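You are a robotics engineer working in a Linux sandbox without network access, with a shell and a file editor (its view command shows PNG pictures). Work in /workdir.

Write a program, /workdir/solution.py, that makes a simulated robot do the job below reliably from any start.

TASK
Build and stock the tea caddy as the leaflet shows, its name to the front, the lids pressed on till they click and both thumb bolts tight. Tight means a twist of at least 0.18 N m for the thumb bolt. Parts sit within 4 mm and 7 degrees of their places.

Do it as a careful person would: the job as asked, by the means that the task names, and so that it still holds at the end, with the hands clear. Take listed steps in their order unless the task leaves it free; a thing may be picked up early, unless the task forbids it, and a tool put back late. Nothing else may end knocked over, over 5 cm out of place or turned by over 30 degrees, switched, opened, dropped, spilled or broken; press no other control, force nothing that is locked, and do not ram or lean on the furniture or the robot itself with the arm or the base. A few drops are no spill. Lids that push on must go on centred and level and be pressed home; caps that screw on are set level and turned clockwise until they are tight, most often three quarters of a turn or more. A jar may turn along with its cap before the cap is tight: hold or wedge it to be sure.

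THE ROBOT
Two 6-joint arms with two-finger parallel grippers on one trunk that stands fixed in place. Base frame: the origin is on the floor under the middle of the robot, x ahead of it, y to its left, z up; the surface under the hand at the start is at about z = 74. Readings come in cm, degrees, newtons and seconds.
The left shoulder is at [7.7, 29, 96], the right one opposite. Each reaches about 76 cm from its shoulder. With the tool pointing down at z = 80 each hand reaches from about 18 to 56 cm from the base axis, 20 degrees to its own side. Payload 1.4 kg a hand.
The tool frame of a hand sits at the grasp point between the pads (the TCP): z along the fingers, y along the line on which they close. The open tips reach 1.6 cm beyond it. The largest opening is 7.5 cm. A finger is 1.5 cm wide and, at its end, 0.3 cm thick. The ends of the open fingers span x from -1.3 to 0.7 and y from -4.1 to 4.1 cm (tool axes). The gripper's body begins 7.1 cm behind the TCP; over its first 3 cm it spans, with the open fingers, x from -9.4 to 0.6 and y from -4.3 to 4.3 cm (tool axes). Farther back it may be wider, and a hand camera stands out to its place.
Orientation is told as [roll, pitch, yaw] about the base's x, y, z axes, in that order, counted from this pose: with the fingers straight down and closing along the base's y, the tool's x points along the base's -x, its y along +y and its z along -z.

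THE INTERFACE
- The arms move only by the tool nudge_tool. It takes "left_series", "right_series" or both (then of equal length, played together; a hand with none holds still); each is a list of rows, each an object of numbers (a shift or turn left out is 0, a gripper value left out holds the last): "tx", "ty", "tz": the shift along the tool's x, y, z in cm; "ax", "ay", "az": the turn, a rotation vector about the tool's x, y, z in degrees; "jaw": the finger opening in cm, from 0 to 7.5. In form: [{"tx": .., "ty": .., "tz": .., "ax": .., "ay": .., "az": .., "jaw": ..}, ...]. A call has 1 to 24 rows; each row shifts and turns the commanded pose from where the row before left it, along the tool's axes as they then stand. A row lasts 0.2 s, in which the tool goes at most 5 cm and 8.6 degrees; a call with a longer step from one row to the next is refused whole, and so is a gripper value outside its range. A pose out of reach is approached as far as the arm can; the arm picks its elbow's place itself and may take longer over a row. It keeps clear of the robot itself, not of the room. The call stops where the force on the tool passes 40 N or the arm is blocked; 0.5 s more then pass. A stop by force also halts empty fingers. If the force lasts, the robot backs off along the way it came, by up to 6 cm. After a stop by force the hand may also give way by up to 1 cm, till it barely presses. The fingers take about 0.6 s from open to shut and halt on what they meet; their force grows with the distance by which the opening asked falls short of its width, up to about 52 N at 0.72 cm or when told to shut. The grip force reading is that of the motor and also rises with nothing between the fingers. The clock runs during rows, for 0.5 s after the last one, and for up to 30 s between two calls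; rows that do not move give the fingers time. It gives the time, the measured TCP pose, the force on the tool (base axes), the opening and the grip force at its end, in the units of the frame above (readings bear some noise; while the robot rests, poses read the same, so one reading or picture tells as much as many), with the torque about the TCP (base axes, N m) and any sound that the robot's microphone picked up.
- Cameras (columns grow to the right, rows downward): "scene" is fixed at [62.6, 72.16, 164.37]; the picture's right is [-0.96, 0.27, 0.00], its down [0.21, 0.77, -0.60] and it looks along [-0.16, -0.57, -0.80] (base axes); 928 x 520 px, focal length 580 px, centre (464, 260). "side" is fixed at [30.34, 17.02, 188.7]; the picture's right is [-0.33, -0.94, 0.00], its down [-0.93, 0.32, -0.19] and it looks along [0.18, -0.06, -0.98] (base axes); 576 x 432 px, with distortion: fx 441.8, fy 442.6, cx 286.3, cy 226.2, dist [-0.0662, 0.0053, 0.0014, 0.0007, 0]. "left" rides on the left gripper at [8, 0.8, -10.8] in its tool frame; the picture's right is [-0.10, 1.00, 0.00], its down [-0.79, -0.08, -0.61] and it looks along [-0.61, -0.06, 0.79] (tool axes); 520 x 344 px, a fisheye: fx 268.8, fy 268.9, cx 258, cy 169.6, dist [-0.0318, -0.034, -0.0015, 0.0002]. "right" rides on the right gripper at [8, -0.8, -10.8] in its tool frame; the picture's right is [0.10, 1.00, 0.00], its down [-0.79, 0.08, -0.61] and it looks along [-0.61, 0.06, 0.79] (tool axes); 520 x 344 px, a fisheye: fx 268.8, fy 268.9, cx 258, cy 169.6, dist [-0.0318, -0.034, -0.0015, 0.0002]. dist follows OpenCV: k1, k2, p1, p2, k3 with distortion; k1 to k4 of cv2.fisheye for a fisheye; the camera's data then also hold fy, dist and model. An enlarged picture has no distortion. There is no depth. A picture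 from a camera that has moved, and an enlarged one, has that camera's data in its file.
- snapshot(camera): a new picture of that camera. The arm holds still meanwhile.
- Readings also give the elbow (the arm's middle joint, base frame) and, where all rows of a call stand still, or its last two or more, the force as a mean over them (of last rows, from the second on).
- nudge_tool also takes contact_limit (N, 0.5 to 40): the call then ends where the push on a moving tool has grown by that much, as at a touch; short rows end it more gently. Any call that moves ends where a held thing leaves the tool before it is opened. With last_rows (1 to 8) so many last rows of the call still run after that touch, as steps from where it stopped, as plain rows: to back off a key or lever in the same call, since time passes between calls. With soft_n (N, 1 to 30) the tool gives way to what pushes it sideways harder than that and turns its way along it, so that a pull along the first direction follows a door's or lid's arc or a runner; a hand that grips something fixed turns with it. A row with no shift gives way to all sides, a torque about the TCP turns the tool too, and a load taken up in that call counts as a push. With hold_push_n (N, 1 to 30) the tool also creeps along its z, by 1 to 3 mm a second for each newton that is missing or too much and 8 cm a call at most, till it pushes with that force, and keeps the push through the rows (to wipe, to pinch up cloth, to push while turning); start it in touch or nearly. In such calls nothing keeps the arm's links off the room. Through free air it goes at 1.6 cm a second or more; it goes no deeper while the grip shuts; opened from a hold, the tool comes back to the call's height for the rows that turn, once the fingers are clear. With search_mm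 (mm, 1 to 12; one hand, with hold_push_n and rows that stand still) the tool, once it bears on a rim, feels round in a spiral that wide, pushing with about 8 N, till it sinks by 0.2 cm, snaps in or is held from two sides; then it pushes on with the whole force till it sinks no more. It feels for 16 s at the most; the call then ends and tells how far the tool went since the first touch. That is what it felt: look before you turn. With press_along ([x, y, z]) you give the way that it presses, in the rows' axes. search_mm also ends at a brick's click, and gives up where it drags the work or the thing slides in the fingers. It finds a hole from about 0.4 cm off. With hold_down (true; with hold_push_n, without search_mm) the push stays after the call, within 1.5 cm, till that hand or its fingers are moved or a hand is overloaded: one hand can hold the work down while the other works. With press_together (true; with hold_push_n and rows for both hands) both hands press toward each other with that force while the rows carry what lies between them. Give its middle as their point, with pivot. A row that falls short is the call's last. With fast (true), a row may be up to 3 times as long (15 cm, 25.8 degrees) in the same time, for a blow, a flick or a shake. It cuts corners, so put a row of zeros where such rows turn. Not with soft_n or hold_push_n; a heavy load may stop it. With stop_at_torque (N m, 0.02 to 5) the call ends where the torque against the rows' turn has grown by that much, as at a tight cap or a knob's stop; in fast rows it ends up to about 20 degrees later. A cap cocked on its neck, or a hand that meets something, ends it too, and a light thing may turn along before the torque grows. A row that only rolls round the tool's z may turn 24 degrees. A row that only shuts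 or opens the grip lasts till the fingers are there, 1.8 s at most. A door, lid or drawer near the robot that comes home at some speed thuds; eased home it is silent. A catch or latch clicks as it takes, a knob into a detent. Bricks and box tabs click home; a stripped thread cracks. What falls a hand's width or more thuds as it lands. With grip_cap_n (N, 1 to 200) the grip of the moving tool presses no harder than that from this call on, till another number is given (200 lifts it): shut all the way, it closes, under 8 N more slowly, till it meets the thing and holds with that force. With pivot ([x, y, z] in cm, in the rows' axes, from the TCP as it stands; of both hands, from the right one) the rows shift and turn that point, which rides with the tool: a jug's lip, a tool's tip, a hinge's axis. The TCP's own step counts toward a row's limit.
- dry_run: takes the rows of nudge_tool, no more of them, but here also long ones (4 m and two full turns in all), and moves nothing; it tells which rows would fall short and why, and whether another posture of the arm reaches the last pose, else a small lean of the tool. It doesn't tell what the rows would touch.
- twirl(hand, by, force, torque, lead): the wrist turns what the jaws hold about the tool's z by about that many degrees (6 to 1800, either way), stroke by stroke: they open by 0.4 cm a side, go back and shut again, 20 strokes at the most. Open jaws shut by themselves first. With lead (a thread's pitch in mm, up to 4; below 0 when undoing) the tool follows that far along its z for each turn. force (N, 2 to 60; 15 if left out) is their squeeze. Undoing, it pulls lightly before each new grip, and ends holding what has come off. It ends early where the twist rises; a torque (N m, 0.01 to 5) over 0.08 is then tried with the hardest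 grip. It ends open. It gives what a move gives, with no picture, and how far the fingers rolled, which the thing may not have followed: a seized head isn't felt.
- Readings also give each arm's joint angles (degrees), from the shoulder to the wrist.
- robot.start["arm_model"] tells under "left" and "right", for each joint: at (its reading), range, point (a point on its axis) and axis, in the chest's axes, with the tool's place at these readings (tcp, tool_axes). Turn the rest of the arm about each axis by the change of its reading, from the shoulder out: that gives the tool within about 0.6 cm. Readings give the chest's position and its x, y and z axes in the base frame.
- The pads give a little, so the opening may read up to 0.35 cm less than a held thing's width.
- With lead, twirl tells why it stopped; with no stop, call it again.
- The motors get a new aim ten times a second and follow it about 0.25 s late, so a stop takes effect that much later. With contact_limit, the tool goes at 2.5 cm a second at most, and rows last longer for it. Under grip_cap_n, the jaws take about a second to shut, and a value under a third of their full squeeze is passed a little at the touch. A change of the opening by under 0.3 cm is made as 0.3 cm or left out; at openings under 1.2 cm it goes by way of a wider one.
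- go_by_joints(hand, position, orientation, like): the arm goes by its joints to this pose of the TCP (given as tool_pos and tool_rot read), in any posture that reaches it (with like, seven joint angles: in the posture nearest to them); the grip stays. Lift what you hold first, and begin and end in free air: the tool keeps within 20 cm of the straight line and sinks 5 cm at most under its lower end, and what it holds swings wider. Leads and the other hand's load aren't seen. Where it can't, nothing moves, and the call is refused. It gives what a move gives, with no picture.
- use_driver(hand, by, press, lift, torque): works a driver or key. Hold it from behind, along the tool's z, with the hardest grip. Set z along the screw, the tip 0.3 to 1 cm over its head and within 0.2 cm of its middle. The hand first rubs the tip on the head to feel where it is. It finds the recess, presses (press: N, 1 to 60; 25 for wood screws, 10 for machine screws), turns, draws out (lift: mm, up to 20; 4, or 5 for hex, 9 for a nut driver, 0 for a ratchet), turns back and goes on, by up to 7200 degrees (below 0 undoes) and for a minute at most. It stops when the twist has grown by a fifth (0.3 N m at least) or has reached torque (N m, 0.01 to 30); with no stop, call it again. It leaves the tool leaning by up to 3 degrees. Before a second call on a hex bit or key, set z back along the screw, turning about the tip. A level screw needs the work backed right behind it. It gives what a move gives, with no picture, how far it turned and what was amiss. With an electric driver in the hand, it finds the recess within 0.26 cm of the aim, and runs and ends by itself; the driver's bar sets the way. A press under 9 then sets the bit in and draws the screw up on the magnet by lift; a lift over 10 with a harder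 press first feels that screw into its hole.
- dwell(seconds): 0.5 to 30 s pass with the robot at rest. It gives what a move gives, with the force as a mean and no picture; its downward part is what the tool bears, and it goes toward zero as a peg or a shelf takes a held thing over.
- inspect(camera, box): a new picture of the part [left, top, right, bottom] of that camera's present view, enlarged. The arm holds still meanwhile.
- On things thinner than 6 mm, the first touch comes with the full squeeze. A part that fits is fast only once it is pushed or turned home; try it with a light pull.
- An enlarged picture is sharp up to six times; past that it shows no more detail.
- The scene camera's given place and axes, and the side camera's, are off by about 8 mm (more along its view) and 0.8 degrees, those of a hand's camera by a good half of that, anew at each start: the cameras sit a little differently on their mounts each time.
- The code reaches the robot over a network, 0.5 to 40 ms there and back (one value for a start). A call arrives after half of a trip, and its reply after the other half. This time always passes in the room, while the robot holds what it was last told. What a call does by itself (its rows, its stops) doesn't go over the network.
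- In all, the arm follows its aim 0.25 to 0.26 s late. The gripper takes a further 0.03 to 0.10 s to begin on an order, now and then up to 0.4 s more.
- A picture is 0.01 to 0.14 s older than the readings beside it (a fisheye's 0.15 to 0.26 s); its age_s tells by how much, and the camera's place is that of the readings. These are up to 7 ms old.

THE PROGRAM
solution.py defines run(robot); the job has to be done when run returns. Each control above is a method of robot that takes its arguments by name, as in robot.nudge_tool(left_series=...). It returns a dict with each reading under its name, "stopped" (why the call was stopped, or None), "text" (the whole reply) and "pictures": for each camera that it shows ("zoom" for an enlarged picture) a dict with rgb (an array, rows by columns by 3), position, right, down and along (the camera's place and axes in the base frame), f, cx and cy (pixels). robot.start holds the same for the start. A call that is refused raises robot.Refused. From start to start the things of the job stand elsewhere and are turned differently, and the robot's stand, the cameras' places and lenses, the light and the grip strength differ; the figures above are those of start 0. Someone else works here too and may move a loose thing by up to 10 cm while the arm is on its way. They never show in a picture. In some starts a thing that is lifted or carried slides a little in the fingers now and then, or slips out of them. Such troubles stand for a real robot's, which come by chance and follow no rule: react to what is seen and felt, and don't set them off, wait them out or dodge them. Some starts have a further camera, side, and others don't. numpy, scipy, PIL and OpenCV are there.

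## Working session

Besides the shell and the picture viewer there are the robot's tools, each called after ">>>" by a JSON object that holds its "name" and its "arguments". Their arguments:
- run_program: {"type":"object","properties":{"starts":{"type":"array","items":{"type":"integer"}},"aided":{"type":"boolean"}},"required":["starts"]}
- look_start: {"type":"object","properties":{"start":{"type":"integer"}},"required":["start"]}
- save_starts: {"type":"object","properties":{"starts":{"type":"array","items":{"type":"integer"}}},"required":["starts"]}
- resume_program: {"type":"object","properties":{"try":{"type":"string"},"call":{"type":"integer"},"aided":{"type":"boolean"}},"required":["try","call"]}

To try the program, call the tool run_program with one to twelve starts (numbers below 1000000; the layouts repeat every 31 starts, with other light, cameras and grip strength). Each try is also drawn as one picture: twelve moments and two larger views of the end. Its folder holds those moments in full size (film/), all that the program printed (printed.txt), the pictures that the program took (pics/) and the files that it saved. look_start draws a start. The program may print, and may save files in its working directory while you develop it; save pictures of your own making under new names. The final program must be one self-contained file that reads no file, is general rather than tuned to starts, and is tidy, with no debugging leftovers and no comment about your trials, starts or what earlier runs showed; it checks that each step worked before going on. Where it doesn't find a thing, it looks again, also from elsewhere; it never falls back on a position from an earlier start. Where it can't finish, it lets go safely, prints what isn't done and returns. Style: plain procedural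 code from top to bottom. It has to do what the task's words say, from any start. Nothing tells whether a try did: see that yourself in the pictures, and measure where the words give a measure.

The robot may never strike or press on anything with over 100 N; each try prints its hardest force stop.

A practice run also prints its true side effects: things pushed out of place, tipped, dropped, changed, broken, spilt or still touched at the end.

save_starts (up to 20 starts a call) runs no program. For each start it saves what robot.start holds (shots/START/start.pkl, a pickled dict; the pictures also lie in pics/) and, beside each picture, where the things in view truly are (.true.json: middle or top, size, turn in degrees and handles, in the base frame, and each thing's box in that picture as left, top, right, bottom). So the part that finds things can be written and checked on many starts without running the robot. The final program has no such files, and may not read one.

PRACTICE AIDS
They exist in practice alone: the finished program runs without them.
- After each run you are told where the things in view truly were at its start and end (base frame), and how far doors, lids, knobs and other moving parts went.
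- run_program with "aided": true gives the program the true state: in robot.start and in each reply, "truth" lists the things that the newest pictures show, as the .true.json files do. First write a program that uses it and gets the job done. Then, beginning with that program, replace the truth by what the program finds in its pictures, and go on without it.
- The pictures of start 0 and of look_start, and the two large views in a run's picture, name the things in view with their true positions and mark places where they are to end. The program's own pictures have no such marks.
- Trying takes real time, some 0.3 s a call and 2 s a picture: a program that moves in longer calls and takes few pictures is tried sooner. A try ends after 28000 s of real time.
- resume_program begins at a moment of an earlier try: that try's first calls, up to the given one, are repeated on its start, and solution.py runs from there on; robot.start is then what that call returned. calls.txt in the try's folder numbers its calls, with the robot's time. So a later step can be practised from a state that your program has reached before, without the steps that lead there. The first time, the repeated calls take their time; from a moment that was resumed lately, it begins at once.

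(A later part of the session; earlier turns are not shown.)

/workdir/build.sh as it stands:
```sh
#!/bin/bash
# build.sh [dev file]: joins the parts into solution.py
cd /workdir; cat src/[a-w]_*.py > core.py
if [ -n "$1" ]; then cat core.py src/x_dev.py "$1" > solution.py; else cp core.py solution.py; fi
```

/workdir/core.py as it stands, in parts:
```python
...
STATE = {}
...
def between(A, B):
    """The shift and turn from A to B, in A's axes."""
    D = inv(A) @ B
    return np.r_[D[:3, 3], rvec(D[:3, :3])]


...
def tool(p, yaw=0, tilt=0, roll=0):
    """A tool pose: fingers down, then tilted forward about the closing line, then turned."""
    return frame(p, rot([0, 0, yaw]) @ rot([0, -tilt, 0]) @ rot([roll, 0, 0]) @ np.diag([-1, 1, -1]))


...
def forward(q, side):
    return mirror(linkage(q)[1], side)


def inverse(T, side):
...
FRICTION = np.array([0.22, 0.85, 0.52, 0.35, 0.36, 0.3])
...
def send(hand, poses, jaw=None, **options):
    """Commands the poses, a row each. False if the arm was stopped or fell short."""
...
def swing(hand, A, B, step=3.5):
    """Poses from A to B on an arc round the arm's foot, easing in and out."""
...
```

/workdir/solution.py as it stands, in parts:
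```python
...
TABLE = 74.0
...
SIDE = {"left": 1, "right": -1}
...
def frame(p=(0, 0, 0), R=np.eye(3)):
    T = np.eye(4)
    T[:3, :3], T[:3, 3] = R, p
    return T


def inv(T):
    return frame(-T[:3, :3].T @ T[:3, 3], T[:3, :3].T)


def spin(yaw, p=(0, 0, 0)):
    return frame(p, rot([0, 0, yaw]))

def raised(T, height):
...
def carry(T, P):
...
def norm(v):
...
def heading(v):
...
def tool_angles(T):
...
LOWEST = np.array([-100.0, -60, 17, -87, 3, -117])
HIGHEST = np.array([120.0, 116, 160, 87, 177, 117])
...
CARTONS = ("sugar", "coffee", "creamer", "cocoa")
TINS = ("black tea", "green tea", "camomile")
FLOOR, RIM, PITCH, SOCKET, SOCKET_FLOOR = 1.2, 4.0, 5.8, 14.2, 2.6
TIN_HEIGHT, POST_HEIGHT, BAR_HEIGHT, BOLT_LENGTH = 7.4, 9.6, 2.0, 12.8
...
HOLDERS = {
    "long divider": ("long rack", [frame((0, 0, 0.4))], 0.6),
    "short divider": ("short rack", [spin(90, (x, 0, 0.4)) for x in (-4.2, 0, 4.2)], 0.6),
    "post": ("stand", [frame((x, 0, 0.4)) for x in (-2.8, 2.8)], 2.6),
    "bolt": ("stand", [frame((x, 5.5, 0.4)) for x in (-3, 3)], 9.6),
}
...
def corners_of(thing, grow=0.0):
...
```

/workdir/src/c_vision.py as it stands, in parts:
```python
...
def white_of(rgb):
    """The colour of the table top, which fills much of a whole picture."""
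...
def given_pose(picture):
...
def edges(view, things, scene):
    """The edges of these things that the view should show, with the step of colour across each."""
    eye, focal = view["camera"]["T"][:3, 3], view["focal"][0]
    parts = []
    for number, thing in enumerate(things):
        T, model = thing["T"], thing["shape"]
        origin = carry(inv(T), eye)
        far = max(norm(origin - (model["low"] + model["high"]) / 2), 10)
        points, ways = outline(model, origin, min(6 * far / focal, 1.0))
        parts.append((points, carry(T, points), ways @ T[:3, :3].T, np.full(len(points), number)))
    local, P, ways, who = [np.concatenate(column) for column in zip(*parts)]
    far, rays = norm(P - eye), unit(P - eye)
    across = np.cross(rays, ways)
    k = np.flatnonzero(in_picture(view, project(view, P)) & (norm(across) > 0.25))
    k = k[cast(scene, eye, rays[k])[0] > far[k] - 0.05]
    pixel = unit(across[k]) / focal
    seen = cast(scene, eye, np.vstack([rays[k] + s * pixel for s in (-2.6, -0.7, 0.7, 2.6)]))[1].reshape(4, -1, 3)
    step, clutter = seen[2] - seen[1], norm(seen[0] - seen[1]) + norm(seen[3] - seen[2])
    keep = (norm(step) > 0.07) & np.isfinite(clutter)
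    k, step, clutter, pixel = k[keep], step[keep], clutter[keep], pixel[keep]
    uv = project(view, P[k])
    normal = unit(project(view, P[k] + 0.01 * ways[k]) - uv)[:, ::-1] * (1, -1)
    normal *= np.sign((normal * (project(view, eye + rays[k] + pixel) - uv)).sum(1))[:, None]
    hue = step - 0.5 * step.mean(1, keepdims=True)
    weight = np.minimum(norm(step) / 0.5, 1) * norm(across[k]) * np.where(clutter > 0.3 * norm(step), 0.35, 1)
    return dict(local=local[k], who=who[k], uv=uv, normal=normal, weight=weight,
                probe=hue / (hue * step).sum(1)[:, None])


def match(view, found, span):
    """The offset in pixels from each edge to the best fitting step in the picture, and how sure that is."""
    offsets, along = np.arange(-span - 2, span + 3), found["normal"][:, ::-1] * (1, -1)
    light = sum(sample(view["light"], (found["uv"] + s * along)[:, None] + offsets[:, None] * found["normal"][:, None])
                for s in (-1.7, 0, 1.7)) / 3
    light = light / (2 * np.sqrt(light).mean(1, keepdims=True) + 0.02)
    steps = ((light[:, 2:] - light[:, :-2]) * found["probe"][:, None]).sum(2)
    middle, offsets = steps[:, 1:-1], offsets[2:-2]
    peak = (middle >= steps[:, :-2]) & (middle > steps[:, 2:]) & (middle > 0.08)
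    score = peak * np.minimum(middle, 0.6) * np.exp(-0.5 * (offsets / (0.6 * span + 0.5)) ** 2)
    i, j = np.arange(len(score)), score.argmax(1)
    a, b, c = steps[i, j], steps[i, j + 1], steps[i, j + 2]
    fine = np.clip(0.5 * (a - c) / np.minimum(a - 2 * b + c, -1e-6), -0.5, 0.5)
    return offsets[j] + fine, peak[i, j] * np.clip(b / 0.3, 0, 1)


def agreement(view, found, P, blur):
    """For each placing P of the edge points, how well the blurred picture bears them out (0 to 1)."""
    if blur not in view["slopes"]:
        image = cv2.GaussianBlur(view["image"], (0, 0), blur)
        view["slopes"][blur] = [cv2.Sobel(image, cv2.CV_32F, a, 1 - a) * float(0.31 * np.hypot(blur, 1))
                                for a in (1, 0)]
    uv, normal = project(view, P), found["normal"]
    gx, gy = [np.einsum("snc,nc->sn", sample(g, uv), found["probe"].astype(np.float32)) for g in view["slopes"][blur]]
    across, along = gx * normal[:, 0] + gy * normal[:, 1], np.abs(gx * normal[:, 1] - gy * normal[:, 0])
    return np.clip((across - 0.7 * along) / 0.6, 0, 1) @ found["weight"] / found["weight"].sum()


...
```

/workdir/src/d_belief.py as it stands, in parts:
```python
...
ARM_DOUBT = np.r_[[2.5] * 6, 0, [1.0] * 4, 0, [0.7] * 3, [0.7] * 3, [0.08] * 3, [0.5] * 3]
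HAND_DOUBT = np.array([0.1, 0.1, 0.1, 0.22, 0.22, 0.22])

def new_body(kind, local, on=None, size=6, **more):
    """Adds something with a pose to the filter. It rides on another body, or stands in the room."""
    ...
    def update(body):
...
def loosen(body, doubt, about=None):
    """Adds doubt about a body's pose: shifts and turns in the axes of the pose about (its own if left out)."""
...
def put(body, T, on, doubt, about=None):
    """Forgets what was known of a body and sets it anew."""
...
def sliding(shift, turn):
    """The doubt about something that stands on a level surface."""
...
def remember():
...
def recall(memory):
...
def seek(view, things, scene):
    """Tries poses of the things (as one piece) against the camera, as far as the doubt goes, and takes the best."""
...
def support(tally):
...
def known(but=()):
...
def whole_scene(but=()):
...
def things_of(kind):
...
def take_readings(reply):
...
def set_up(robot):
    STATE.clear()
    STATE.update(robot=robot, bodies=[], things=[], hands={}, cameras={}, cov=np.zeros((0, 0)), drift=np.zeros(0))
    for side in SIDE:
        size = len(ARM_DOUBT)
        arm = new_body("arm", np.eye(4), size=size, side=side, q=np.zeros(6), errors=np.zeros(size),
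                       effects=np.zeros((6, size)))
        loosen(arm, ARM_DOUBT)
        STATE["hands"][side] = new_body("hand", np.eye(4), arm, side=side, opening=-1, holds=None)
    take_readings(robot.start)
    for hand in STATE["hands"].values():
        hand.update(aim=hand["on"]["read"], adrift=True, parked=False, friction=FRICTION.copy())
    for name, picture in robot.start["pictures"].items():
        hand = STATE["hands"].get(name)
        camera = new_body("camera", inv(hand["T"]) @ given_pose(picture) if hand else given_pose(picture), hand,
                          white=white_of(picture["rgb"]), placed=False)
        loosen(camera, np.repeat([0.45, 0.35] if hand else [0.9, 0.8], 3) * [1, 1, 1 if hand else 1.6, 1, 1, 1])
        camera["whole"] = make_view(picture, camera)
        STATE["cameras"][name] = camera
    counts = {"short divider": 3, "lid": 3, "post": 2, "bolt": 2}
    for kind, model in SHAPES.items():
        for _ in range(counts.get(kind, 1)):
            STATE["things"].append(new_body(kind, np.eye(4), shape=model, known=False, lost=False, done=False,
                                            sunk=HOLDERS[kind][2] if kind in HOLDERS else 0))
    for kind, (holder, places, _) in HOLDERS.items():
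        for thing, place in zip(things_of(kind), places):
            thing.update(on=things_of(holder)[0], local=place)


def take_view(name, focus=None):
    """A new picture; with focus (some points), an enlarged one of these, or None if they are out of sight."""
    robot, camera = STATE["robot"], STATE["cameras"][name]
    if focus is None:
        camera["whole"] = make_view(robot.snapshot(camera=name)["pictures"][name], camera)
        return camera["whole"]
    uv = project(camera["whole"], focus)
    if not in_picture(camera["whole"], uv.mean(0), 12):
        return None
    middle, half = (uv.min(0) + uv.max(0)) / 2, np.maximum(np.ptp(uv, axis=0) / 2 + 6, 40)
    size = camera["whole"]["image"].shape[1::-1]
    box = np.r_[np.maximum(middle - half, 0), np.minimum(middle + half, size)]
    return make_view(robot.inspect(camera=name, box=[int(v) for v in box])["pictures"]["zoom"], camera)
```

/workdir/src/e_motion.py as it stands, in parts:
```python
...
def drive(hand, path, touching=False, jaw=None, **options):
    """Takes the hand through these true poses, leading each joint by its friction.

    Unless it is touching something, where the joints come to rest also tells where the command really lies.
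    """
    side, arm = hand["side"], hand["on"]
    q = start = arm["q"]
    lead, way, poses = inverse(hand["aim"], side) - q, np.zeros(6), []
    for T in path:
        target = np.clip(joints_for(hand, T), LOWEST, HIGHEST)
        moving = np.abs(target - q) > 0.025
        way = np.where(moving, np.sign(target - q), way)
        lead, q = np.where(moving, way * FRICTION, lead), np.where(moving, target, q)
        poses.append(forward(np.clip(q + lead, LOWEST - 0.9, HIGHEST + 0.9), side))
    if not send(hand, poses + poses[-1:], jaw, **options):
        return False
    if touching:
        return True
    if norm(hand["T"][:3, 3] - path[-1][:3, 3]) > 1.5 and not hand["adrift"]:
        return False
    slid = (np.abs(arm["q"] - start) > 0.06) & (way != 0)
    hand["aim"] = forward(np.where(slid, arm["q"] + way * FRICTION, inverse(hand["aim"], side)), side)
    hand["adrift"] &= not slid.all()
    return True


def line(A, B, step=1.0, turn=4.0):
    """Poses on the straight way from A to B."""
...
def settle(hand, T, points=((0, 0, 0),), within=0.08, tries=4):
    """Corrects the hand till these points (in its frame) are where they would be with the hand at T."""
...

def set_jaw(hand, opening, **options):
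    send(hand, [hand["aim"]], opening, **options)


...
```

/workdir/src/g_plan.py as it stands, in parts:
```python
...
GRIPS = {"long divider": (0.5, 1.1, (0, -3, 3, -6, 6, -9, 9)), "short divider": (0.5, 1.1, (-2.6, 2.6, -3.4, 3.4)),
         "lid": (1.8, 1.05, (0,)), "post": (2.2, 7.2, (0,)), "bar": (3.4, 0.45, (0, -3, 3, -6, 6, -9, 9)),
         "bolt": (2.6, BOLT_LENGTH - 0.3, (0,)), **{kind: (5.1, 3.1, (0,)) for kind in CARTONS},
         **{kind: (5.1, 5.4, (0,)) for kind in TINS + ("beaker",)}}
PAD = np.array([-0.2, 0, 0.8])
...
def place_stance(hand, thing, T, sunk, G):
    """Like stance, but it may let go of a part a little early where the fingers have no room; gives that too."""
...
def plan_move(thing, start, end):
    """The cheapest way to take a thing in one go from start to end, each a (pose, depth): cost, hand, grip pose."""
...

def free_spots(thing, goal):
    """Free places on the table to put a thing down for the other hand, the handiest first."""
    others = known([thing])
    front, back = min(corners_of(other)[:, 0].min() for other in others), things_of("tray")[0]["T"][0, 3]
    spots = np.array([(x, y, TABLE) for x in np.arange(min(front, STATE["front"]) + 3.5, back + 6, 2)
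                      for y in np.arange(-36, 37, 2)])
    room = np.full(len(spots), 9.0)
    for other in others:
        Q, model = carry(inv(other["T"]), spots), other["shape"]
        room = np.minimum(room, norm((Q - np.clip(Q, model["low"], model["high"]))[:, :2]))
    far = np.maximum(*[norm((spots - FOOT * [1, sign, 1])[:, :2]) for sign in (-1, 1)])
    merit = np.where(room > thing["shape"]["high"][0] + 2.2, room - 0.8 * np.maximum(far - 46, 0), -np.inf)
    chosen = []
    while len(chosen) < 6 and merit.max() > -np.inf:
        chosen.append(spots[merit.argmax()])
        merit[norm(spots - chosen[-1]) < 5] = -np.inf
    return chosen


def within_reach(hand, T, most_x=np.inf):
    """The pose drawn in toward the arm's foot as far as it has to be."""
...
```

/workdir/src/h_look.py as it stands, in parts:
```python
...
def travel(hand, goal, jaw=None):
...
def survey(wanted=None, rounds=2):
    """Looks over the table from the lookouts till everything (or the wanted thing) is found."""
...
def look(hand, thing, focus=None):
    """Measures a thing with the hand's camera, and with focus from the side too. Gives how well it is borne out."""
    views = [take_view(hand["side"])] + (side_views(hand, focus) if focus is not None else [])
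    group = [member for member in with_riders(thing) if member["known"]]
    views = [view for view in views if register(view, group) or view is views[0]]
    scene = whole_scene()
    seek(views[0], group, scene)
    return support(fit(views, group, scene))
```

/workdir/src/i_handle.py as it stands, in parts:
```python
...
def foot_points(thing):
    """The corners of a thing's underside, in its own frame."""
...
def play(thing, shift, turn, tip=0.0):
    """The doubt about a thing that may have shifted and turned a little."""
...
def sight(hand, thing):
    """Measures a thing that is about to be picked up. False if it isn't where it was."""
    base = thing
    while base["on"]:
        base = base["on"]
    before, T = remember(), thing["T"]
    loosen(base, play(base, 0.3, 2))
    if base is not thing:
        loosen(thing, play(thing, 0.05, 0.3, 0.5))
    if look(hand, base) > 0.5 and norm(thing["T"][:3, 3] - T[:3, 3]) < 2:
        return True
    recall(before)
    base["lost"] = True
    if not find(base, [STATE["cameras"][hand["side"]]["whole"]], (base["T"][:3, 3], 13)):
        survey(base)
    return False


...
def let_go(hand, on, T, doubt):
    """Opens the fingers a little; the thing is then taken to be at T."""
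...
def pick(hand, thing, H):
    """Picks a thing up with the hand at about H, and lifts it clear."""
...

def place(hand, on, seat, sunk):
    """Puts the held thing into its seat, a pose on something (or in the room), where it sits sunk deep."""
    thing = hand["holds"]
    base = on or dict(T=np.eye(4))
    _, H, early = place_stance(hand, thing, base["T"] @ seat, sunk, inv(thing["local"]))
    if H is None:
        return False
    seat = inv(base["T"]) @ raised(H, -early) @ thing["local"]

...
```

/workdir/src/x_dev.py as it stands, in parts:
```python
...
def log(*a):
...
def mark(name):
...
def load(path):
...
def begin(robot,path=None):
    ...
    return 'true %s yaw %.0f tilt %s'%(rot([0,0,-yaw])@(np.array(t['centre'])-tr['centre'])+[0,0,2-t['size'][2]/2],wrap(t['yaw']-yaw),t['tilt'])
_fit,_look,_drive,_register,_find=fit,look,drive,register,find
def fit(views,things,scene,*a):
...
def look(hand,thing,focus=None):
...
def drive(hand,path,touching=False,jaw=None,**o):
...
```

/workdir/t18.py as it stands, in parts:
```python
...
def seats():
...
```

View /workdir/tmp/a.png

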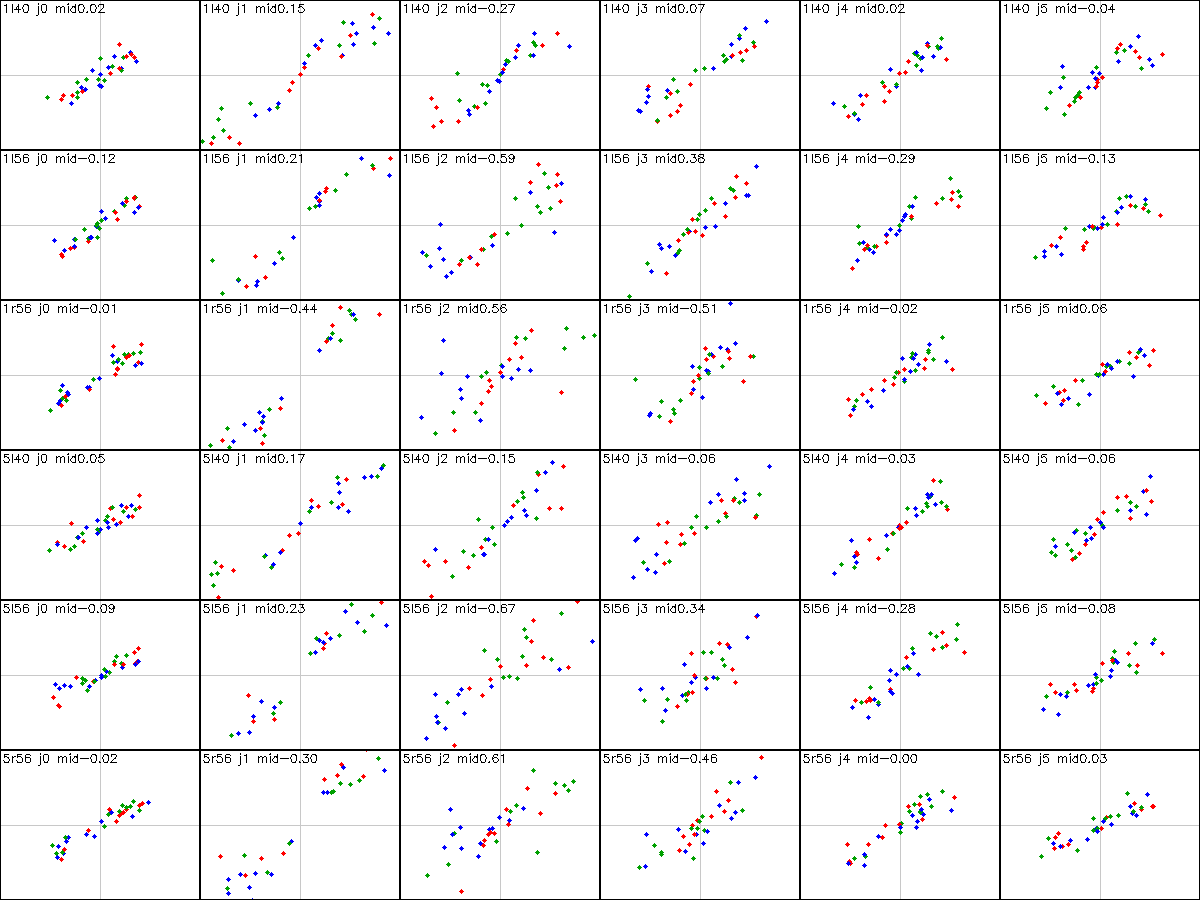

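```bash
cd /workdir; cat > t21.py <<'E'
import pickle,numpy as np,cv2
exec(open('core.py').read())
np.set_printoptions(precision=2,suppress=True,linewidth=190)
for s in (1,5):
  D=pickle.load(open(f'runs/012_start{s}/D.pkl','rb'))
  for side,p in (('left',40),('left',56),('right',56)):
    G=[d for d in D if d[0]==side and d[1]==p][1:]
    e=np.array([d[8][[0,1,3,4,5,6]]-d[7] for d in G]); print(side,p,G[0][7].round(),'ik-read',e.mean(0),e.std(0))
    if s==1 and side=='left':
      for d in G:
        if np.abs(d[7]-d[6]).max()>0: print('    creep',d[2],d[7]-d[6],between(forward(d[6],side),forward(d[7],side)),'lead',d[4]-d[6])
D=pickle.load(open(f'runs/012_start1/D.pkl','rb'))
for d in D[1:16]: print(d[2],'dc',d[4]-d[3],'dq',d[7]-d[5],'lead',d[4]-d[7])
E
python3 t21.py
```

```text
left 40 [  3.  10.  95.  61.  86. -16.] ik-read [-0.01 -0.   -0.02  0.01 -0.    0.01] [0.03 0.05 0.05 0.05 0.04 0.05]
    creep 1 [-0.13 -0.17 -0.   -0.04  0.03 -0.02] [-0.02  0.09 -0.1  -0.13 -0.2  -0.1 ] lead [-0.33 -0.83 -1.01 -0.09 -0.28 -0.08]
    creep 1 [ 0.02  0.02 -0.05  0.03  0.    0.02] [-0.01 -0.01 -0.01  0.   -0.    0.  ] lead [ 0.31  0.26 -0.74 -0.59 -0.35 -0.12]
    creep 1 [ 0.   -0.06  0.25 -0.1   0.05  0.09] [ 0.09 -0.01  0.06 -0.02  0.1  -0.1 ] lead [-0.28  0.53  0.15  0.36  0.44  0.39]
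    creep 1 [ 0.    0.    0.02 -0.02  0.    0.  ] [0.   0.   0.01 0.   0.   0.  ] lead [ 0.29  0.04  0.87 -0.5  -0.4   0.3 ]
    creep 1 [-0.    0.02 -0.05  0.03 -0.   -0.  ] [-0.01  0.   -0.01  0.    0.   -0.  ] lead [ 0.04 -0.83 -0.74 -0.06 -0.57 -0.15]
left 56 [11. 31. 78. 35. 91.  2.] ik-read [ 0.02  0.01 -0.01  0.01 -0.    0.01] [0.03 0.04 0.07 0.07 0.04 0.05]
    creep 1 [-0.03  0.04 -0.03  0.39  0.07 -0.02] [ 0.16  0.06 -0.01 -0.1   0.4   0.  ] lead [-0.44  0.69  0.02  0.5   0.17 -0.31]
    creep 1 [-0.05 -0.12 -0.1   0.12 -0.03 -0.04] [-0.08  0.04 -0.11  0.   -0.1   0.  ] lead [-0.45 -0.92 -1.15  0.77 -0.54 -0.16]
    creep 1 [-0.04 -0.01  0.01 -0.   -0.06  0.05] [ 0.    0.01 -0.    0.04  0.   -0.08] lead [-0.57 -0.54  0.13 -0.32 -0.17 -0.43]
    creep 1 [ 0.01  0.    0.02 -0.02  0.06  0.09] [ 0.01  0.    0.01 -0.06 -0.   -0.08] lead [ 0.07  0.74 -0.26  0.68 -0.44  0.15]
    creep 1 [ 0.01  0.   -0.03  0.02  0.01  0.01] [-0.01 -0.01 -0.01 -0.   -0.   -0.  ] lead [ 0.28  0.56 -0.94  0.45 -0.58 -0.12]
right 56 [11. 31. 77. 37. 91.  1.] ik-read [ 0.01 -0.    0.   -0.01  0.   -0.  ] [0.03 0.05 0.08 0.07 0.06 0.05]
left 40 [  3.  10.  95.  61.  86. -16.] ik-read [-0.   -0.01  0.01 -0.   -0.01 -0.01] [0.03 0.04 0.04 0.04 0.04 0.04]
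left 56 [11. 31. 77. 35. 91.  2.] ik-read [ 0.01  0.01 -0.03  0.02 -0.01 -0.01] [0.03 0.05 0.08 0.06 0.05 0.05]
right 56 [11. 31. 78. 36. 91.  1.] ik-read [-0.01  0.01 -0.01 -0.    0.    0.01] [0.03 0.06 0.08 0.07 0.05 0.04]
3 dc [ 0.31 -2.25 -0.06 -0.19  0.99  1.08] dq [ 0.03 -1.18  0.    0.    0.11  0.21] lead [-0.04 -0.48 -0.27  0.16  0.3   0.3 ]
7 dc [ 0.75  0.15  0.34 -1.41 -1.15  0.07] dq [ 0.37 -0.07  0.09 -0.8  -0.59  0.22] lead [ 0.34 -0.26 -0.02 -0.45 -0.27  0.15]
1 dc [ 0.12  0.18 -0.18  0.09  0.06  0.19] dq [0. 0. 0. 0. 0. 0.] lead [ 0.45 -0.08 -0.2  -0.36 -0.21  0.34]
3 dc [-0.73 -0.26  0.11  1.38  1.16 -1.48] dq [-0.23 -0.02 -0.    0.75  0.4  -0.85] lead [-0.05 -0.32 -0.08  0.28  0.54 -0.29]
7 dc [ 0.55  2.43 -0.08  0.1  -0.03  1.42] dq [ 0.38  1.37 -0.04  0.21  0.42  1.04] lead [ 0.12  0.74 -0.13  0.17  0.09  0.09]
1 dc [-0.94 -2.55 -1.62 -1.23 -0.82 -0.08] dq [-0.63 -1.15 -0.73 -1.02 -0.42  0.07] lead [-0.2  -0.65 -1.01 -0.05 -0.31 -0.06]
3 dc [ 0.32  2.46 -0.17  1.32  0.8  -1.16] dq [ 0.18  1.2  -0.54  0.74  0.23 -0.7 ] lead [-0.06  0.6  -0.63  0.53  0.26 -0.53]
7 dc [ 0.1   0.02  1.9  -1.6   0.37  1.17] dq [ 0.   -0.03  1.13 -0.83  0.15  0.28] lead [ 0.03  0.65  0.14 -0.23  0.47  0.36]
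1 dc [-0.4  -2.07 -0.05  1.2  -0.26 -1.09] dq [-0.16 -0.68  0.01  0.57  0.01 -0.25] lead [-0.21 -0.74  0.08  0.4   0.21 -0.48]
3 dc [ 0.41  1.86 -0.2  -0.84  0.13 -0.03] dq [ 0.07  0.23 -0.06 -0.28  0.01 -0.21] lead [ 0.13  0.9  -0.06 -0.16  0.33 -0.29]
7 dc [-0.43  0.18  0.19  0.92 -1.31  0.09] dq [-0.11  0.66 -0.01  0.42 -0.44 -0.18] lead [-0.18  0.43  0.14  0.34 -0.54 -0.02]
1 dc [ 0.91 -0.19 -1.83 -1.22  0.21 -0.09] dq [ 0.43 -0.   -0.99 -0.27  0.03  0.02] lead [ 0.29  0.24 -0.69 -0.61 -0.36 -0.13]
3 dc [-0.77 -2.25  0.02  1.23  1.01  0.  ] dq [-0.39 -1.21 -0.26  0.36  0.22 -0.19] lead [-0.09 -0.8  -0.41  0.26  0.43  0.06]
7 dc [ 0.14  0.26  0.07 -1.37 -1.33 -0.21] dq [ 0.19 -0.19  0.02 -0.79 -0.29  0.07] lead [-0.15 -0.35 -0.35 -0.32 -0.61 -0.22]
1 dc [0.94 2.11 1.37 1.43 0.28 1.06] dq [ 0.53  0.75  0.7   0.7  -0.18  0.63] lead [ 0.27  1.01  0.32  0.42 -0.14  0.21]
```

```bash
cd /workdir; cat > e3.py <<'E'
def run(robot):
    begin(robot); side='left'; h=STATE['hands'][side]
    T=tool((48,22,94),-10,20); send(h,swing(h,h['aim'],T)); c0=inverse(T,side); c=c0.copy(); out=open('o.txt','w')
    def go(new,n=1):
        nonlocal c
        send(h,[forward(c+(new-c)*(i+1)/n,side) for i in range(n)]); c=new; return h['on']['q']-c0
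    def centre():
        for a in (1.6,-1.3,1.,-.7,.4,0): go(c0+a*FRICTION)
    centre(); print('still',file=out)
    for k in range(5): print(go(c0,3),file=out)
    print('roll only',file=out)
    for k in range(6): print(go(c0+[0,0,0,0,0,5*(k%2)],3),file=out)
    print('shoulder only',file=out)
    for k in range(6): print(go(c0+[0,1.5*(k%2*2-1),0,0,0,0],3),file=out)
    for j in (0,1,2,3,4):
        centre(); R=[]
        for a in np.r_[0:1.01:.1]*(1 if j!=1 else 1.6): R.append(go(c0+np.eye(6)[j]*a))
        R=np.array(R); print('ramp',j,R[:,j],'others',np.ptp(R,axis=0),file=out)
E
./build.sh e3.py
```

```text
(no output)
```

>>> {"name": "run_program", "arguments": {"starts": [1]}}

```text
start 1: the program ran to its end; ended at 89 s after 109 calls; force stops 0; side effects: none; picture: runs/013_start1/film.png
truly, at the start (base frame, cm): tea caddy middle [46.4, 20.3, 76.0], turned -91.0 degrees; long divider middle [33.3, 16.8, 75.8], turned -86.0 degrees; short divider middle [48.4, -1.8, 75.8], turned -89.0 degrees; short divider middle [48.4, -6.0, 75.8], turned -89.0 degrees; short divider middle [48.4, -10.2, 75.8], turned -89.0 degrees; sugar carton middle [36.5, -5.5, 76.3], turned -83.0 degrees; coffee carton middle [26.0, -20.6, 76.3], turned 20.0 degrees; creamer carton middle [35.2, -21.2, 76.3], turned -30.0 degrees; cocoa carton middle [34.1, -13.3, 76.3], turned 1.0 degrees; black tea tin middle [60.5, 54.4, 77.7], turned 46.0 degrees; green tea tin middle [26.0, 59.2, 77.7], turned 39.0 degrees; camomile tin middle [43.8, 43.9, 77.7], turned -174.0 degrees; spoon beaker middle [44.3, 60.3, 77.7], turned 91.0 degrees; handle post middle [51.7, -17.6, 79.2], turned -101.0 degrees; handle post middle [50.6, -23.1, 79.2], turned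 -101.0 degrees; handle bar middle [25.3, 21.5, 75.0], turned -95.0 degrees
truly, at the end (base frame, cm): tea caddy middle [46.4, 20.3, 76.0], turned -91.0 degrees; long divider middle [33.3, 16.8, 75.8], turned -86.0 degrees; short divider middle [48.4, -1.8, 75.8], turned -89.0 degrees; short divider middle [48.4, -6.0, 75.8], turned -89.0 degrees; short divider middle [48.4, -10.2, 75.8], turned -89.0 degrees; sugar carton middle [36.5, -5.5, 76.3], turned -83.0 degrees; coffee carton middle [26.0, -20.6, 76.3], turned 20.0 degrees; creamer carton middle [35.2, -21.2, 76.3], turned -30.0 degrees; cocoa carton middle [34.1, -13.3, 76.3], turned 1.0 degrees; black tea tin middle [60.5, 54.4, 77.7], turned 46.0 degrees; green tea tin middle [26.0, 59.2, 77.7], turned 39.0 degrees; camomile tin middle [43.8, 43.9, 77.7], turned -174.0 degrees; spoon beaker middle [44.3, 60.3, 77.7], turned 91.0 degrees; handle post middle [51.7, -17.6, 79.2], turned -101.0 degrees; handle post middle [50.6, -23.1, 79.2], turned -101.0 degrees; handle bar middle [25.3, 21.5, 75.0], turned -95.0 degrees
```

```bash
cd /workdir; cat runs/013_start1/o.txt
```

```text
still
[-0.09  0.19 -0.25  0.16 -0.1  -0.27]
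[-0.09  0.19 -0.25  0.16 -0.1  -0.27]
[-0.09  0.19 -0.25  0.16 -0.1  -0.27]
[-0.09  0.21 -0.31  0.19 -0.1  -0.27]
[-0.09  0.21 -0.31  0.19 -0.1  -0.27]
roll only
[-0.09  0.21 -0.31  0.19 -0.1  -0.27]
[-0.05  0.09 -0.1   0.04 -0.08  4.47]
[-0.14  0.22 -0.31  0.19 -0.15  0.15]
[ 0.02  0.19 -0.22  0.06 -0.05  4.53]
[-0.09  0.22 -0.29  0.17 -0.13  0.48]
[ 0.16  0.18 -0.23  0.08  0.06  4.85]
shoulder only
[ 0.06 -1.12  0.01  0.01  0.01  0.51]
[ 0.14  0.68  0.04 -0.02  0.    0.33]
[ 0.06 -0.06 -0.12  0.18 -0.01  0.24]
[ 0.01  0.92 -0.16  0.14 -0.04  0.2 ]
[ 0.04 -0.9  -0.09  0.09 -0.    0.22]
[-0.03  0.79 -0.14  0.15 -0.06  0.16]
ramp 0 [0.09 0.09 0.14 0.17 0.19 0.2  0.2  0.49 0.49 0.5  0.73] others [0.64 0.03 0.05 0.12 0.05 0.13]
ramp 1 [-0.04 -0.02 -0.02 -0.01 -0.01  0.03  0.4   0.42  0.43  0.98  0.97] others [0.13 1.02 0.44 0.34 0.04 0.07]
ramp 2 [0.1  0.1  0.14 0.12 0.12 0.13 0.44 0.6  0.53 0.83 1.  ] others [0.08 0.14 0.9  0.33 0.03 0.07]
ramp 3 [0.73 0.73 0.73 0.58 0.56 0.72 0.67 0.64 0.65 0.81 0.72] others [0.06 0.14 0.74 0.25 0.03 0.06]
ramp 4 [-0.01 -0.01 -0.01 -0.02  0.09  0.09  0.09  0.11  0.52  0.52  0.52] others [0.07 0.16 0.18 0.25 0.55 0.13]
```

```bash
cd /workdir; export OMP_NUM_THREADS=1
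python3 - <<'E'
def sub(p,*pairs):
    s=open(p).read()
    for a,b in pairs:
        assert a in s,(p,a); s=s.replace(a,b)
    open(p,'w').write(s)
sub('src/c_vision.py',
('''    return dict(local=local[k], who=who[k], uv=uv, normal=normal, weight=weight,
''','''    # Between two pale greys, shadows decide which side is the brighter.
    either = (seen[1:3, keep].min((0, 2)) > 0.7) & (np.ptp(seen[1:3, keep], axis=2).max(0) < 0.08)
    return dict(local=local[k], who=who[k], uv=uv, normal=normal, weight=weight, either=either,
'''),
('''    middle, offsets = steps[:, 1:-1]''','''    steps = np.where(found["either"][:, None], np.abs(steps), steps)
    middle, offsets = steps[:, 1:-1]'''),
('''    return np.clip((across - 0.7''','''    across = np.where(found["either"], np.maximum(across, -0.7 * across), across)
    return np.clip((across - 0.7'''))
sub('src/d_belief.py',
('''        camera = new_body("camera", inv(hand["T"]) @ given_pose(picture) if hand else given_pose(picture), hand,
                          white=white_of(picture["rgb"]), placed=False)
        loosen(camera, np.repeat([0.45, 0.35] if hand else [0.9, 0.8], 3) * [1, 1, 1 if hand else 1.6, 1, 1, 1])
''','''        mount = new_body("mount", inv(hand["T"]) @ given_pose(picture) if hand else given_pose(picture), hand)
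        loosen(mount, np.repeat([0.45, 0.35] if hand else [0.9, 0.8], 3) * [1, 1, 1 if hand else 1.6, 1, 1, 1])
        camera = new_body("camera", np.eye(4), mount, white=white_of(picture["rgb"]), placed=False)
'''),
('''    if focus is None:
        camera["whole"]''','''    # Seen from afar, the things are never quite where the hands found them: such a view gets some freedom of its own.
    middle = np.array([45, 10, TABLE]) if focus is None else focus.mean(0)
    put(camera, camera["on"]["T"], camera["on"], VIEW_DOUBT * (focus is not None or name not in SIDE), frame(middle))
    if focus is None:
        camera["whole"]'''),
('''HAND_DOUBT = ''','''VIEW_DOUBT = np.array([0.3, 0.3, 0.3, 0.5, 0.5, 0.5])
HAND_DOUBT = '''),
('parked=False, friction=FRICTION.copy())','parked=False)'))
sub('src/e_motion.py',
('''    lead, way, poses = inverse(hand["aim"], side) - q, np.zeros(6), []
''','''    way, poses = np.zeros(6), []
'''),
('''        moving = np.abs(target - q) > 0.025
        way = np.where(moving, np.sign(target - q), way)
        lead, q = np.where(moving, way * FRICTION, lead), np.where(moving, target, q)
        poses.append(forward(np.clip(q + lead, LOWEST - 0.9, HIGHEST + 0.9), side))
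''','''        moving = np.abs(target - q) > 0.08
        way, q = np.where(moving, np.sign(target - q), way), np.where(moving, target, q)
        poses.append(forward(np.clip(q + way * FRICTION, LOWEST - 0.9, HIGHEST + 0.9), side))
'''),
('''    slid = (np.abs(arm["q"] - start) > 0.06) & (way != 0)
    hand["aim"] = forward(np.where(slid, arm["q"] + way * FRICTION, inverse(hand["aim"], side)), side)
    hand["adrift"] &= not slid.all()
''','''    trust = 0.9 if hand["adrift"] else 0.7 if norm(q - start) > 15 else 0.45
    hand.update(aim=forward(inverse(hand["aim"], side) + trust * (arm["q"] - q), side), adrift=False)
'''),
('''def set_jaw(''','''def press(hand, force, rows=3, **options):
    """Pushes straight down with this force."""
    take_readings(STATE["robot"].nudge_tool(**{hand["side"] + "_series": [{"tz": 0.0}] * rows}, hold_push_n=force,
                                            press_along=(-hand["T"][2, :3]).tolist(), **options))
    hand.update(aim=hand["on"]["read"], adrift=True)


def set_jaw('''))
sub('src/h_look.py',
('''    scene = whole_scene()
    seek(views[0], group, scene)
    return support(fit(views, group, scene))
''','''    scene, before = whole_scene(), remember()
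    while True:
        seek(max(views, key=lambda view: edges(view, group, scene)["weight"].sum()), group, scene)
        tally = fit(views, group, scene)
        borne = [support(tally[:, number]) for number in range(len(views))]
        if len(views) == 1 or min(borne[1:]) > 0.45:
            return support(tally)
        views.pop(1 + int(np.argmin(borne[1:])))
        recall(before)
'''))
s=open('src/i_handle.py').read()
s=s[:s.index('def place(')]
s+='''def seat_pose(seat):
    return seat["on"]["T"] @ seat["local"] if seat["on"] else seat["local"]


def measure_held(hand, slip, from_side=True):
    """Measures how the held thing sits in the fingers, and where the things round it are."""
    thing = hand["holds"]
    loosen(thing, slip * np.array([0.2, 0.04, 0.2, 0.4, 2.5, 0.4]), hand["T"] @ frame(PAD))
    corners = corners_of(thing, 1.0)
    focus = corners[0] + np.random.default_rng(0).random((40, 3)) @ (corners[[4, 2, 1]] - corners[0])
    focus[:, 2] = np.minimum(focus[:, 2], thing["T"][2, 3] + 5) - 1
    return look(hand, thing, focus if from_side else None)


def held_at(hand, seat, height):
    """The hand's pose that has the held thing so high over its seat."""
    return raised(seat_pose(seat), height) @ inv(hand["holds"]["local"])


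def off_seat(thing, seat):
    """How far a thing's underside is off its seat: sideways, and up."""
    feet = foot_points(thing)
    off = carry(thing["T"], feet) - carry(seat_pose(seat), feet)
    return norm(off[:, :2]).max(), off[:, 2].mean()


def insert(hand, seat, early):
    """Lines the held thing up over its seat and lets it down till it is early cm short of home."""
    thing, sunk = hand["holds"], seat["sunk"]
    feet, entered = foot_points(thing), max(sunk - 0.9, early)
    for attempt in range(4):
        for _ in range(3):
            settle(hand, held_at(hand, seat, sunk + 0.4), carry(thing["local"], feet), 0.07, 6)
            measure_held(hand, 0.3, sunk > 0)
            if off_seat(thing, seat)[0] < (0.12 if sunk else 0.4):
                break
        drive(hand, line(held_at(hand, seat, sunk + 0.4), held_at(hand, seat, entered), 0.35), True)
        if off_seat(thing, seat)[1] > max(sunk - 0.45, entered + 0.35):
            press(hand, 8, search_mm=4)
            measure_held(hand, 1)
        if off_seat(thing, seat)[1] < max(sunk - 0.45, entered + 0.35):
            drive(hand, line(held_at(hand, seat, max(off_seat(thing, seat)[1], early)),
                             held_at(hand, seat, early or -0.4), 0.5), True)
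            if off_seat(thing, seat)[1] < early + 0.35:
                return True
        drive(hand, line(hand["T"], held_at(hand, seat, sunk + 0.8)))
        measure_held(hand, 1)
    return False


def place(hand, seat):
    """Puts the held thing into a seat and looks whether it is in. If it won't go in, it stays in the hand."""
    thing = hand["holds"]
    _, H, early = place_stance(hand, thing, seat_pose(seat), seat["sunk"], inv(thing["local"]))
    if H is None:
        return False
    seat = dict(seat, local=seat["local"] @ inv(seat_pose(seat)) @ raised(H, -early) @ thing["local"])
    if not travel(hand, within_reach(hand, held_at(hand, seat, seat["sunk"] + 2.2))):
        return False
    measure_held(hand, 1, seat["sunk"] > 0)
    if not insert(hand, seat, early):
        return False
    let_go(hand, seat["on"], seat_pose(seat), play(thing, 0.2, 2, 2.0 if seat["sunk"] else 0))
    thing["sunk"] = seat["sunk"]
    drive(hand, line(hand["T"], raised(hand["T"], thing["shape"]["high"][2] - GRIPS[thing["kind"]][1] + 2)))
    borne = look(hand, thing)
    return borne > 0.55 and max(off_seat(thing, seat)) < 0.35


def way_stations(thing, seats):
    """Seats where a thing can be left for a new grip."""
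    kind = thing["kind"]
    if kind in ("long divider", "short divider", "bolt"):
        holder, places, sunk = HOLDERS[kind]
        spots = [seat for seat in seats if seat["kind"] == kind]
        spots += [dict(on=things_of(holder)[0], local=local, sunk=sunk) for local in places if kind != "bolt"]
        return [spot for spot in spots
                if all(norm((other["T"] - seat_pose(spot))[:2, 3]) > 1.5 for other in things_of(kind))]
    turn = heading(things_of("tray")[0]["T"][:, 0])
    return [dict(on=None, local=spin(turn, spot), sunk=0) for spot in free_spots(thing)]


def choose_move(seat, seats):
    """The next move toward filling a seat: cost, hand, grip pose, thing, and where it goes."""
    end = (seat_pose(seat), seat["sunk"])
    things = [thing for thing in known() if thing["kind"] == seat["kind"] and not thing["done"]]
    moves = [(*plan_move(thing, (thing["T"], thing["sunk"]), end), thing, seat) for thing in things]
    for thing in things:
        for spot in way_stations(thing, seats) if min(move[0] for move in moves) > 2.4 else ():
            stop = (seat_pose(spot), spot["sunk"])
            cost, hand, H = plan_move(thing, (thing["T"], thing["sunk"]), stop)
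            if cost < np.inf and spot is not seat:
                moves.append((cost + plan_move(thing, stop, end)[0] + (1.2 if spot["sunk"] else 0.6),
                              hand, H, thing, spot))
    return min(moves, key=lambda move: move[0], default=(np.inf,) * 5)


def fill(seat, seats):
    """Brings a part of the right kind into the seat. Gives the part, or None."""
    for _ in range(6):
        cost, hand, H, thing, target = choose_move(seat, seats)
        if cost == np.inf:
            return None
        if pick(hand, thing, H) and place(hand, target) and target is seat:
            thing["done"] = True
            return thing
        if hand["holds"]:
            return None
    return None


def all_seats():
    """Where the parts go, in the leaflet's order: on what, in which pose there, and how deep that sits."""
    tray = things_of("tray")[0]
    rows = [("long divider", tray, frame((0, 0, FLOOR)), RIM - FLOOR)]
    rows += [("short divider", tray, spin(90, (x, 0, FLOOR)), RIM - FLOOR) for x in (-PITCH, 0, PITCH)]
    for y, kinds in ((-PITCH / 2, CARTONS), (PITCH / 2, TINS + ("beaker",))):
        rows += [(kind, tray, frame(((i - 1.5) * PITCH, y, FLOOR)), RIM - FLOOR) for i, kind in enumerate(kinds)]
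    rows += [("lid", things_of(kind)[0], frame((0, 0, TIN_HEIGHT - 0.6)), 0.6) for kind in TINS]
    rows += [("post", tray, frame((x, 0, SOCKET_FLOOR)), RIM - SOCKET_FLOOR) for x in (-SOCKET, SOCKET)]
    rows += [("bar", tray, frame((0, 0, SOCKET_FLOOR + POST_HEIGHT)), 0.3)]
    rows += [("bolt", tray, frame((x, 0, SOCKET_FLOOR)), POST_HEIGHT + BAR_HEIGHT) for x in (-SOCKET, SOCKET)]
    return [dict(kind=kind, on=on, local=local, sunk=sunk) for kind, on, local, sunk in rows]


'''
s=s.replace('''    if look(hand, base) > 0.5 and''','''    if look(hand, base) > 0.45 and''')
open('src/i_handle.py','w').write(s)
sub('src/g_plan.py',('def free_spots(thing, goal):','def free_spots(thing):'),
('''    front, back = min(corners_of(other)[:, 0].min() for other in others), things_of("tray")[0]["T"][0, 3]
    spots = np.array([(x, y, TABLE) for x in np.arange(min(front, STATE["front"]) + 3.5, back + 6, 2)
''','''    spots = np.array([(x, y, TABLE) for x in np.arange(STATE["front"] + 3.5, things_of("tray")[0]["T"][0, 3] + 6, 2)
'''))
sub('src/x_dev.py',("_fit,_look,","_press=press\ndef press(hand,force,*a,**o):\n    T=hand['T']; _press(hand,force,*a,**o); log('  press',force,o,(hand['T']-T)[:3,3],STATE['reply'][hand['side']+'_ft_force'])\n_cm=choose_move\ndef choose_move(seat,seats):\n    m=_cm(seat,seats); log('PLAN',seat['kind'],'%.1f'%m[0],*([m[1]['side'],np.array(tool_angles(m[2])).round(),'direct' if m[4] is seat else seat_pose(m[4])[:3,3]] if m[0]<99 else [])); return m\n_fit,_look,"))
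E
cat > e2.py <<'E'
def run(robot):
    begin(robot); print('survey',survey()); tray=things_of('tray')[0]
    if tray['T'][1,0]>0: put(tray,tray['T']@spin(180),None,sliding(.3,.5))
    STATE['front']=min(corners_of(t)[:,0].min() for t in known())
    mark('survey'); seats=all_seats()
    for n in ((8,9,12,13,15,16,17) if tray['T'][1,3]>10 else (15,16,17,19)):
        ok=fill(seats[n],seats); print(seats[n]['kind'],bool(ok),end='; '); mark(n)
        if any(h['holds'] for h in STATE['hands'].values()): return
E
./build.sh e2.py; python3 -c "import ast;ast.parse(open('solution.py').read())"
```

```text
(no output)
```

>>> {"name": "run_program", "arguments": {"starts": [1,5,6], "aided": true}}

```text
start 1: the program ran to its end; ended at 412 s after 280 calls; force stops 0; side effects: none; picture: runs/014_start1/film.png
truly, at the start (base frame, cm): tea caddy middle [46.4, 20.3, 76.0], turned -91.0 degrees; long divider middle [33.3, 16.8, 75.8], turned -86.0 degrees; short divider middle [48.4, -1.8, 75.8], turned -89.0 degrees; short divider middle [48.4, -6.0, 75.8], turned -89.0 degrees; short divider middle [48.4, -10.2, 75.8], turned -89.0 degrees; sugar carton middle [36.5, -5.5, 76.3], turned -83.0 degrees; coffee carton middle [26.0, -20.6, 76.3], turned 20.0 degrees; creamer carton middle [35.2, -21.2, 76.3], turned -30.0 degrees; cocoa carton middle [34.1, -13.3, 76.3], turned 1.0 degrees; black tea tin middle [60.5, 54.4, 77.7], turned 46.0 degrees; green tea tin middle [26.0, 59.2, 77.7], turned 39.0 degrees; camomile tin middle [43.8, 43.9, 77.7], turned -174.0 degrees; spoon beaker middle [44.3, 60.3, 77.7], turned 91.0 degrees; handle post middle [51.7, -17.6, 79.2], turned -101.0 degrees; handle post middle [50.6, -23.1, 79.2],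 turned -101.0 degrees; handle bar middle [25.3, 21.5, 75.0], turned -95.0 degrees
truly, at the end (base frame, cm): tea caddy middle [46.4, 20.3, 76.0], turned -91.0 degrees; long divider middle [33.3, 16.8, 75.8], turned -86.0 degrees; short divider middle [48.4, -1.8, 75.8], turned -89.0 degrees; short divider middle [48.4, -6.0, 75.8], turned -89.0 degrees; short divider middle [48.4, -10.2, 75.8], turned -89.0 degrees; sugar carton middle [36.5, -5.5, 76.3], turned -83.0 degrees; coffee carton middle [26.0, -20.6, 76.3], turned 20.0 degrees; creamer carton middle [35.2, -21.2, 76.3], turned -30.0 degrees; cocoa carton middle [34.1, -13.3, 76.3], turned 1.0 degrees; black tea tin middle [49.5, 29.0, 78.9], turned 14.0 degrees; green tea tin middle [49.2, 23.3, 78.9], turned -82.0 degrees; camomile tin middle [43.8, 43.9, 77.7], turned -174.0 degrees; spoon beaker middle [44.3, 60.3, 77.7], turned 91.0 degrees; handle post middle [46.5, 34.5, 81.6], turned 90.0 degrees; handle post middle [46.6, 6.1, 81.7], turned -1.0 degrees; handle bar middle [42.8, 13.5, 79.1], turned -87.0 degrees
survey True
black tea True; green tea True; lid True; lid True; post True; post True; bar False;

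start 5: the program ran to its end; ended at 201 s after 129 calls; force stops 0; side effects: none; picture: runs/014_start5/film.png
truly, at the start (base frame, cm): tea caddy middle [44.1, 2.8, 76.0], turned -95.0 degrees; long divider middle [29.3, 5.4, 75.8], turned -86.0 degrees; short divider middle [50.1, -18.8, 75.8], turned -78.0 degrees; short divider middle [50.9, -22.9, 75.8], turned -78.0 degrees; short divider middle [51.8, -27.0, 75.8], turned -78.0 degrees; sugar carton middle [38.7, -42.8, 76.3], turned -36.0 degrees; coffee carton middle [25.0, -36.0, 76.3], turned -139.0 degrees; creamer carton middle [37.1, -33.9, 76.3], turned 174.0 degrees; cocoa carton middle [24.4, -22.2, 76.3], turned -154.0 degrees; black tea tin middle [43.0, 24.7, 77.7], turned -18.0 degrees; green tea tin middle [41.2, 36.0, 77.7], turned 72.0 degrees; camomile tin middle [60.7, 29.0, 77.7], turned 53.0 degrees; spoon beaker middle [48.9, 44.4, 77.7], turned 177.0 degrees; handle post middle [54.7, -34.4, 79.2], turned -96.0 degrees; handle post middle [54.2, -40.0, 79.2], turned -96.0 degrees; handle bar middle [22.7, 3.7, 75.0], turned -89.0 degrees
truly, at the end (base frame, cm): tea caddy middle [44.1, 2.8, 76.0], turned -95.0 degrees; long divider middle [29.3, 5.4, 75.8], turned -86.0 degrees; short divider middle [50.1, -18.8, 75.8], turned -78.0 degrees; short divider middle [50.9, -22.9, 75.8], turned -78.0 degrees; short divider middle [51.8, -27.0, 75.8], turned -78.0 degrees; sugar carton middle [38.7, -42.8, 76.3], turned -36.0 degrees; coffee carton middle [25.0, -36.0, 76.3], turned -139.0 degrees; creamer carton middle [37.1, -33.9, 76.3], turned 174.0 degrees; cocoa carton middle [24.4, -22.2, 76.3], turned -154.0 degrees; black tea tin middle [43.0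, 24.7, 77.7], turned -18.0 degrees; green tea tin middle [41.2, 36.0, 77.7], turned 72.0 degrees; camomile tin middle [60.7, 29.0, 77.7], turned 53.0 degrees; spoon beaker middle [48.9, 44.4, 77.7], turned 177.0 degrees; handle post middle [45.4, 17.0, 81.6], turned -6.0 degrees; handle post middle [42.8, -11.4, 81.6], turned -95.0 degrees; handle bar middle [22.7, 3.7, 75.0], turned -89.0 degrees
survey True
post True; post True; bar False; bolt True;

start 6: the program ran to its end; ended at 210 s after 136 calls; force stops 0; side effects: none; picture: runs/014_start6/film.png
truly, at the start (base frame, cm): tea caddy middle [42.0, 3.3, 76.0], turned -90.0 degrees; long divider middle [29.8, 4.6, 75.8], turned -99.0 degrees; short divider middle [45.4, -19.0, 75.8], turned -93.0 degrees; short divider middle [45.2, -23.2, 75.8], turned -93.0 degrees; short divider middle [45.0, -27.4, 75.8], turned -93.0 degrees; sugar carton middle [63.4, -25.2, 76.3], turned 140.0 degrees; coffee carton middle [22.0, -28.8, 76.3], turned 7.0 degrees; creamer carton middle [32.2, -21.9, 76.3], turned 40.0 degrees; cocoa carton middle [31.0, -38.5, 76.3], turned 126.0 degrees; black tea tin middle [50.2, 38.8, 77.7], turned 71.0 degrees; green tea tin middle [55.5, 0.7, 77.7], turned -69.0 degrees; camomile tin middle [53.2, 30.5, 77.7], turned 77.0 degrees; spoon beaker middle [32.9, 43.7, 77.7], turned 21.0 degrees; handle post middle [41.2, -34.2, 79.2], turned -88.0 degrees; handle post middle [41.4, -39.8, 79.2], turned -88.0 degrees; handle bar middle [21.5, -7.0, 75.0], turned -95.0 degrees
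truly, at the end (base frame, cm): tea caddy middle [42.0, 3.4, 76.0], turned -90.0 degrees; long divider middle [29.8, 4.6, 75.8], turned -99.0 degrees; short divider middle [45.4, -19.0, 75.8], turned -93.0 degrees; short divider middle [45.2, -23.2, 75.8], turned -93.0 degrees; short divider middle [45.0, -27.4, 75.8], turned -93.0 degrees; sugar carton middle [63.4, -25.2, 76.3], turned 140.0 degrees; coffee carton middle [22.0, -28.8, 76.3], turned 7.0 degrees; creamer carton middle [32.2, -21.9, 76.3], turned 40.0 degrees; cocoa carton middle [31.0, -38.5, 76.3], turned 126.0 degrees; black tea tin middle [50.2, 38.8, 77.7], turned 71.0 degrees; green tea tin middle [55.5, 0.7, 77.7], turned -69.0 degrees; camomile tin middle [53.2, 30.5, 77.7], turned 77.0 degrees; spoon beaker middle [32.9, 43.7, 77.7], turned 21.0 degrees; handle post middle [42.1, -10.8, 81.6], turned -89.0 degrees; handle post middle [42.0, 17.6, 81.6], turned 0.0 degrees; handle bar middle [21.5, -7.0, 75.0], turned -95.0 degrees
survey True
post True; post True; bar False; bolt True;
```

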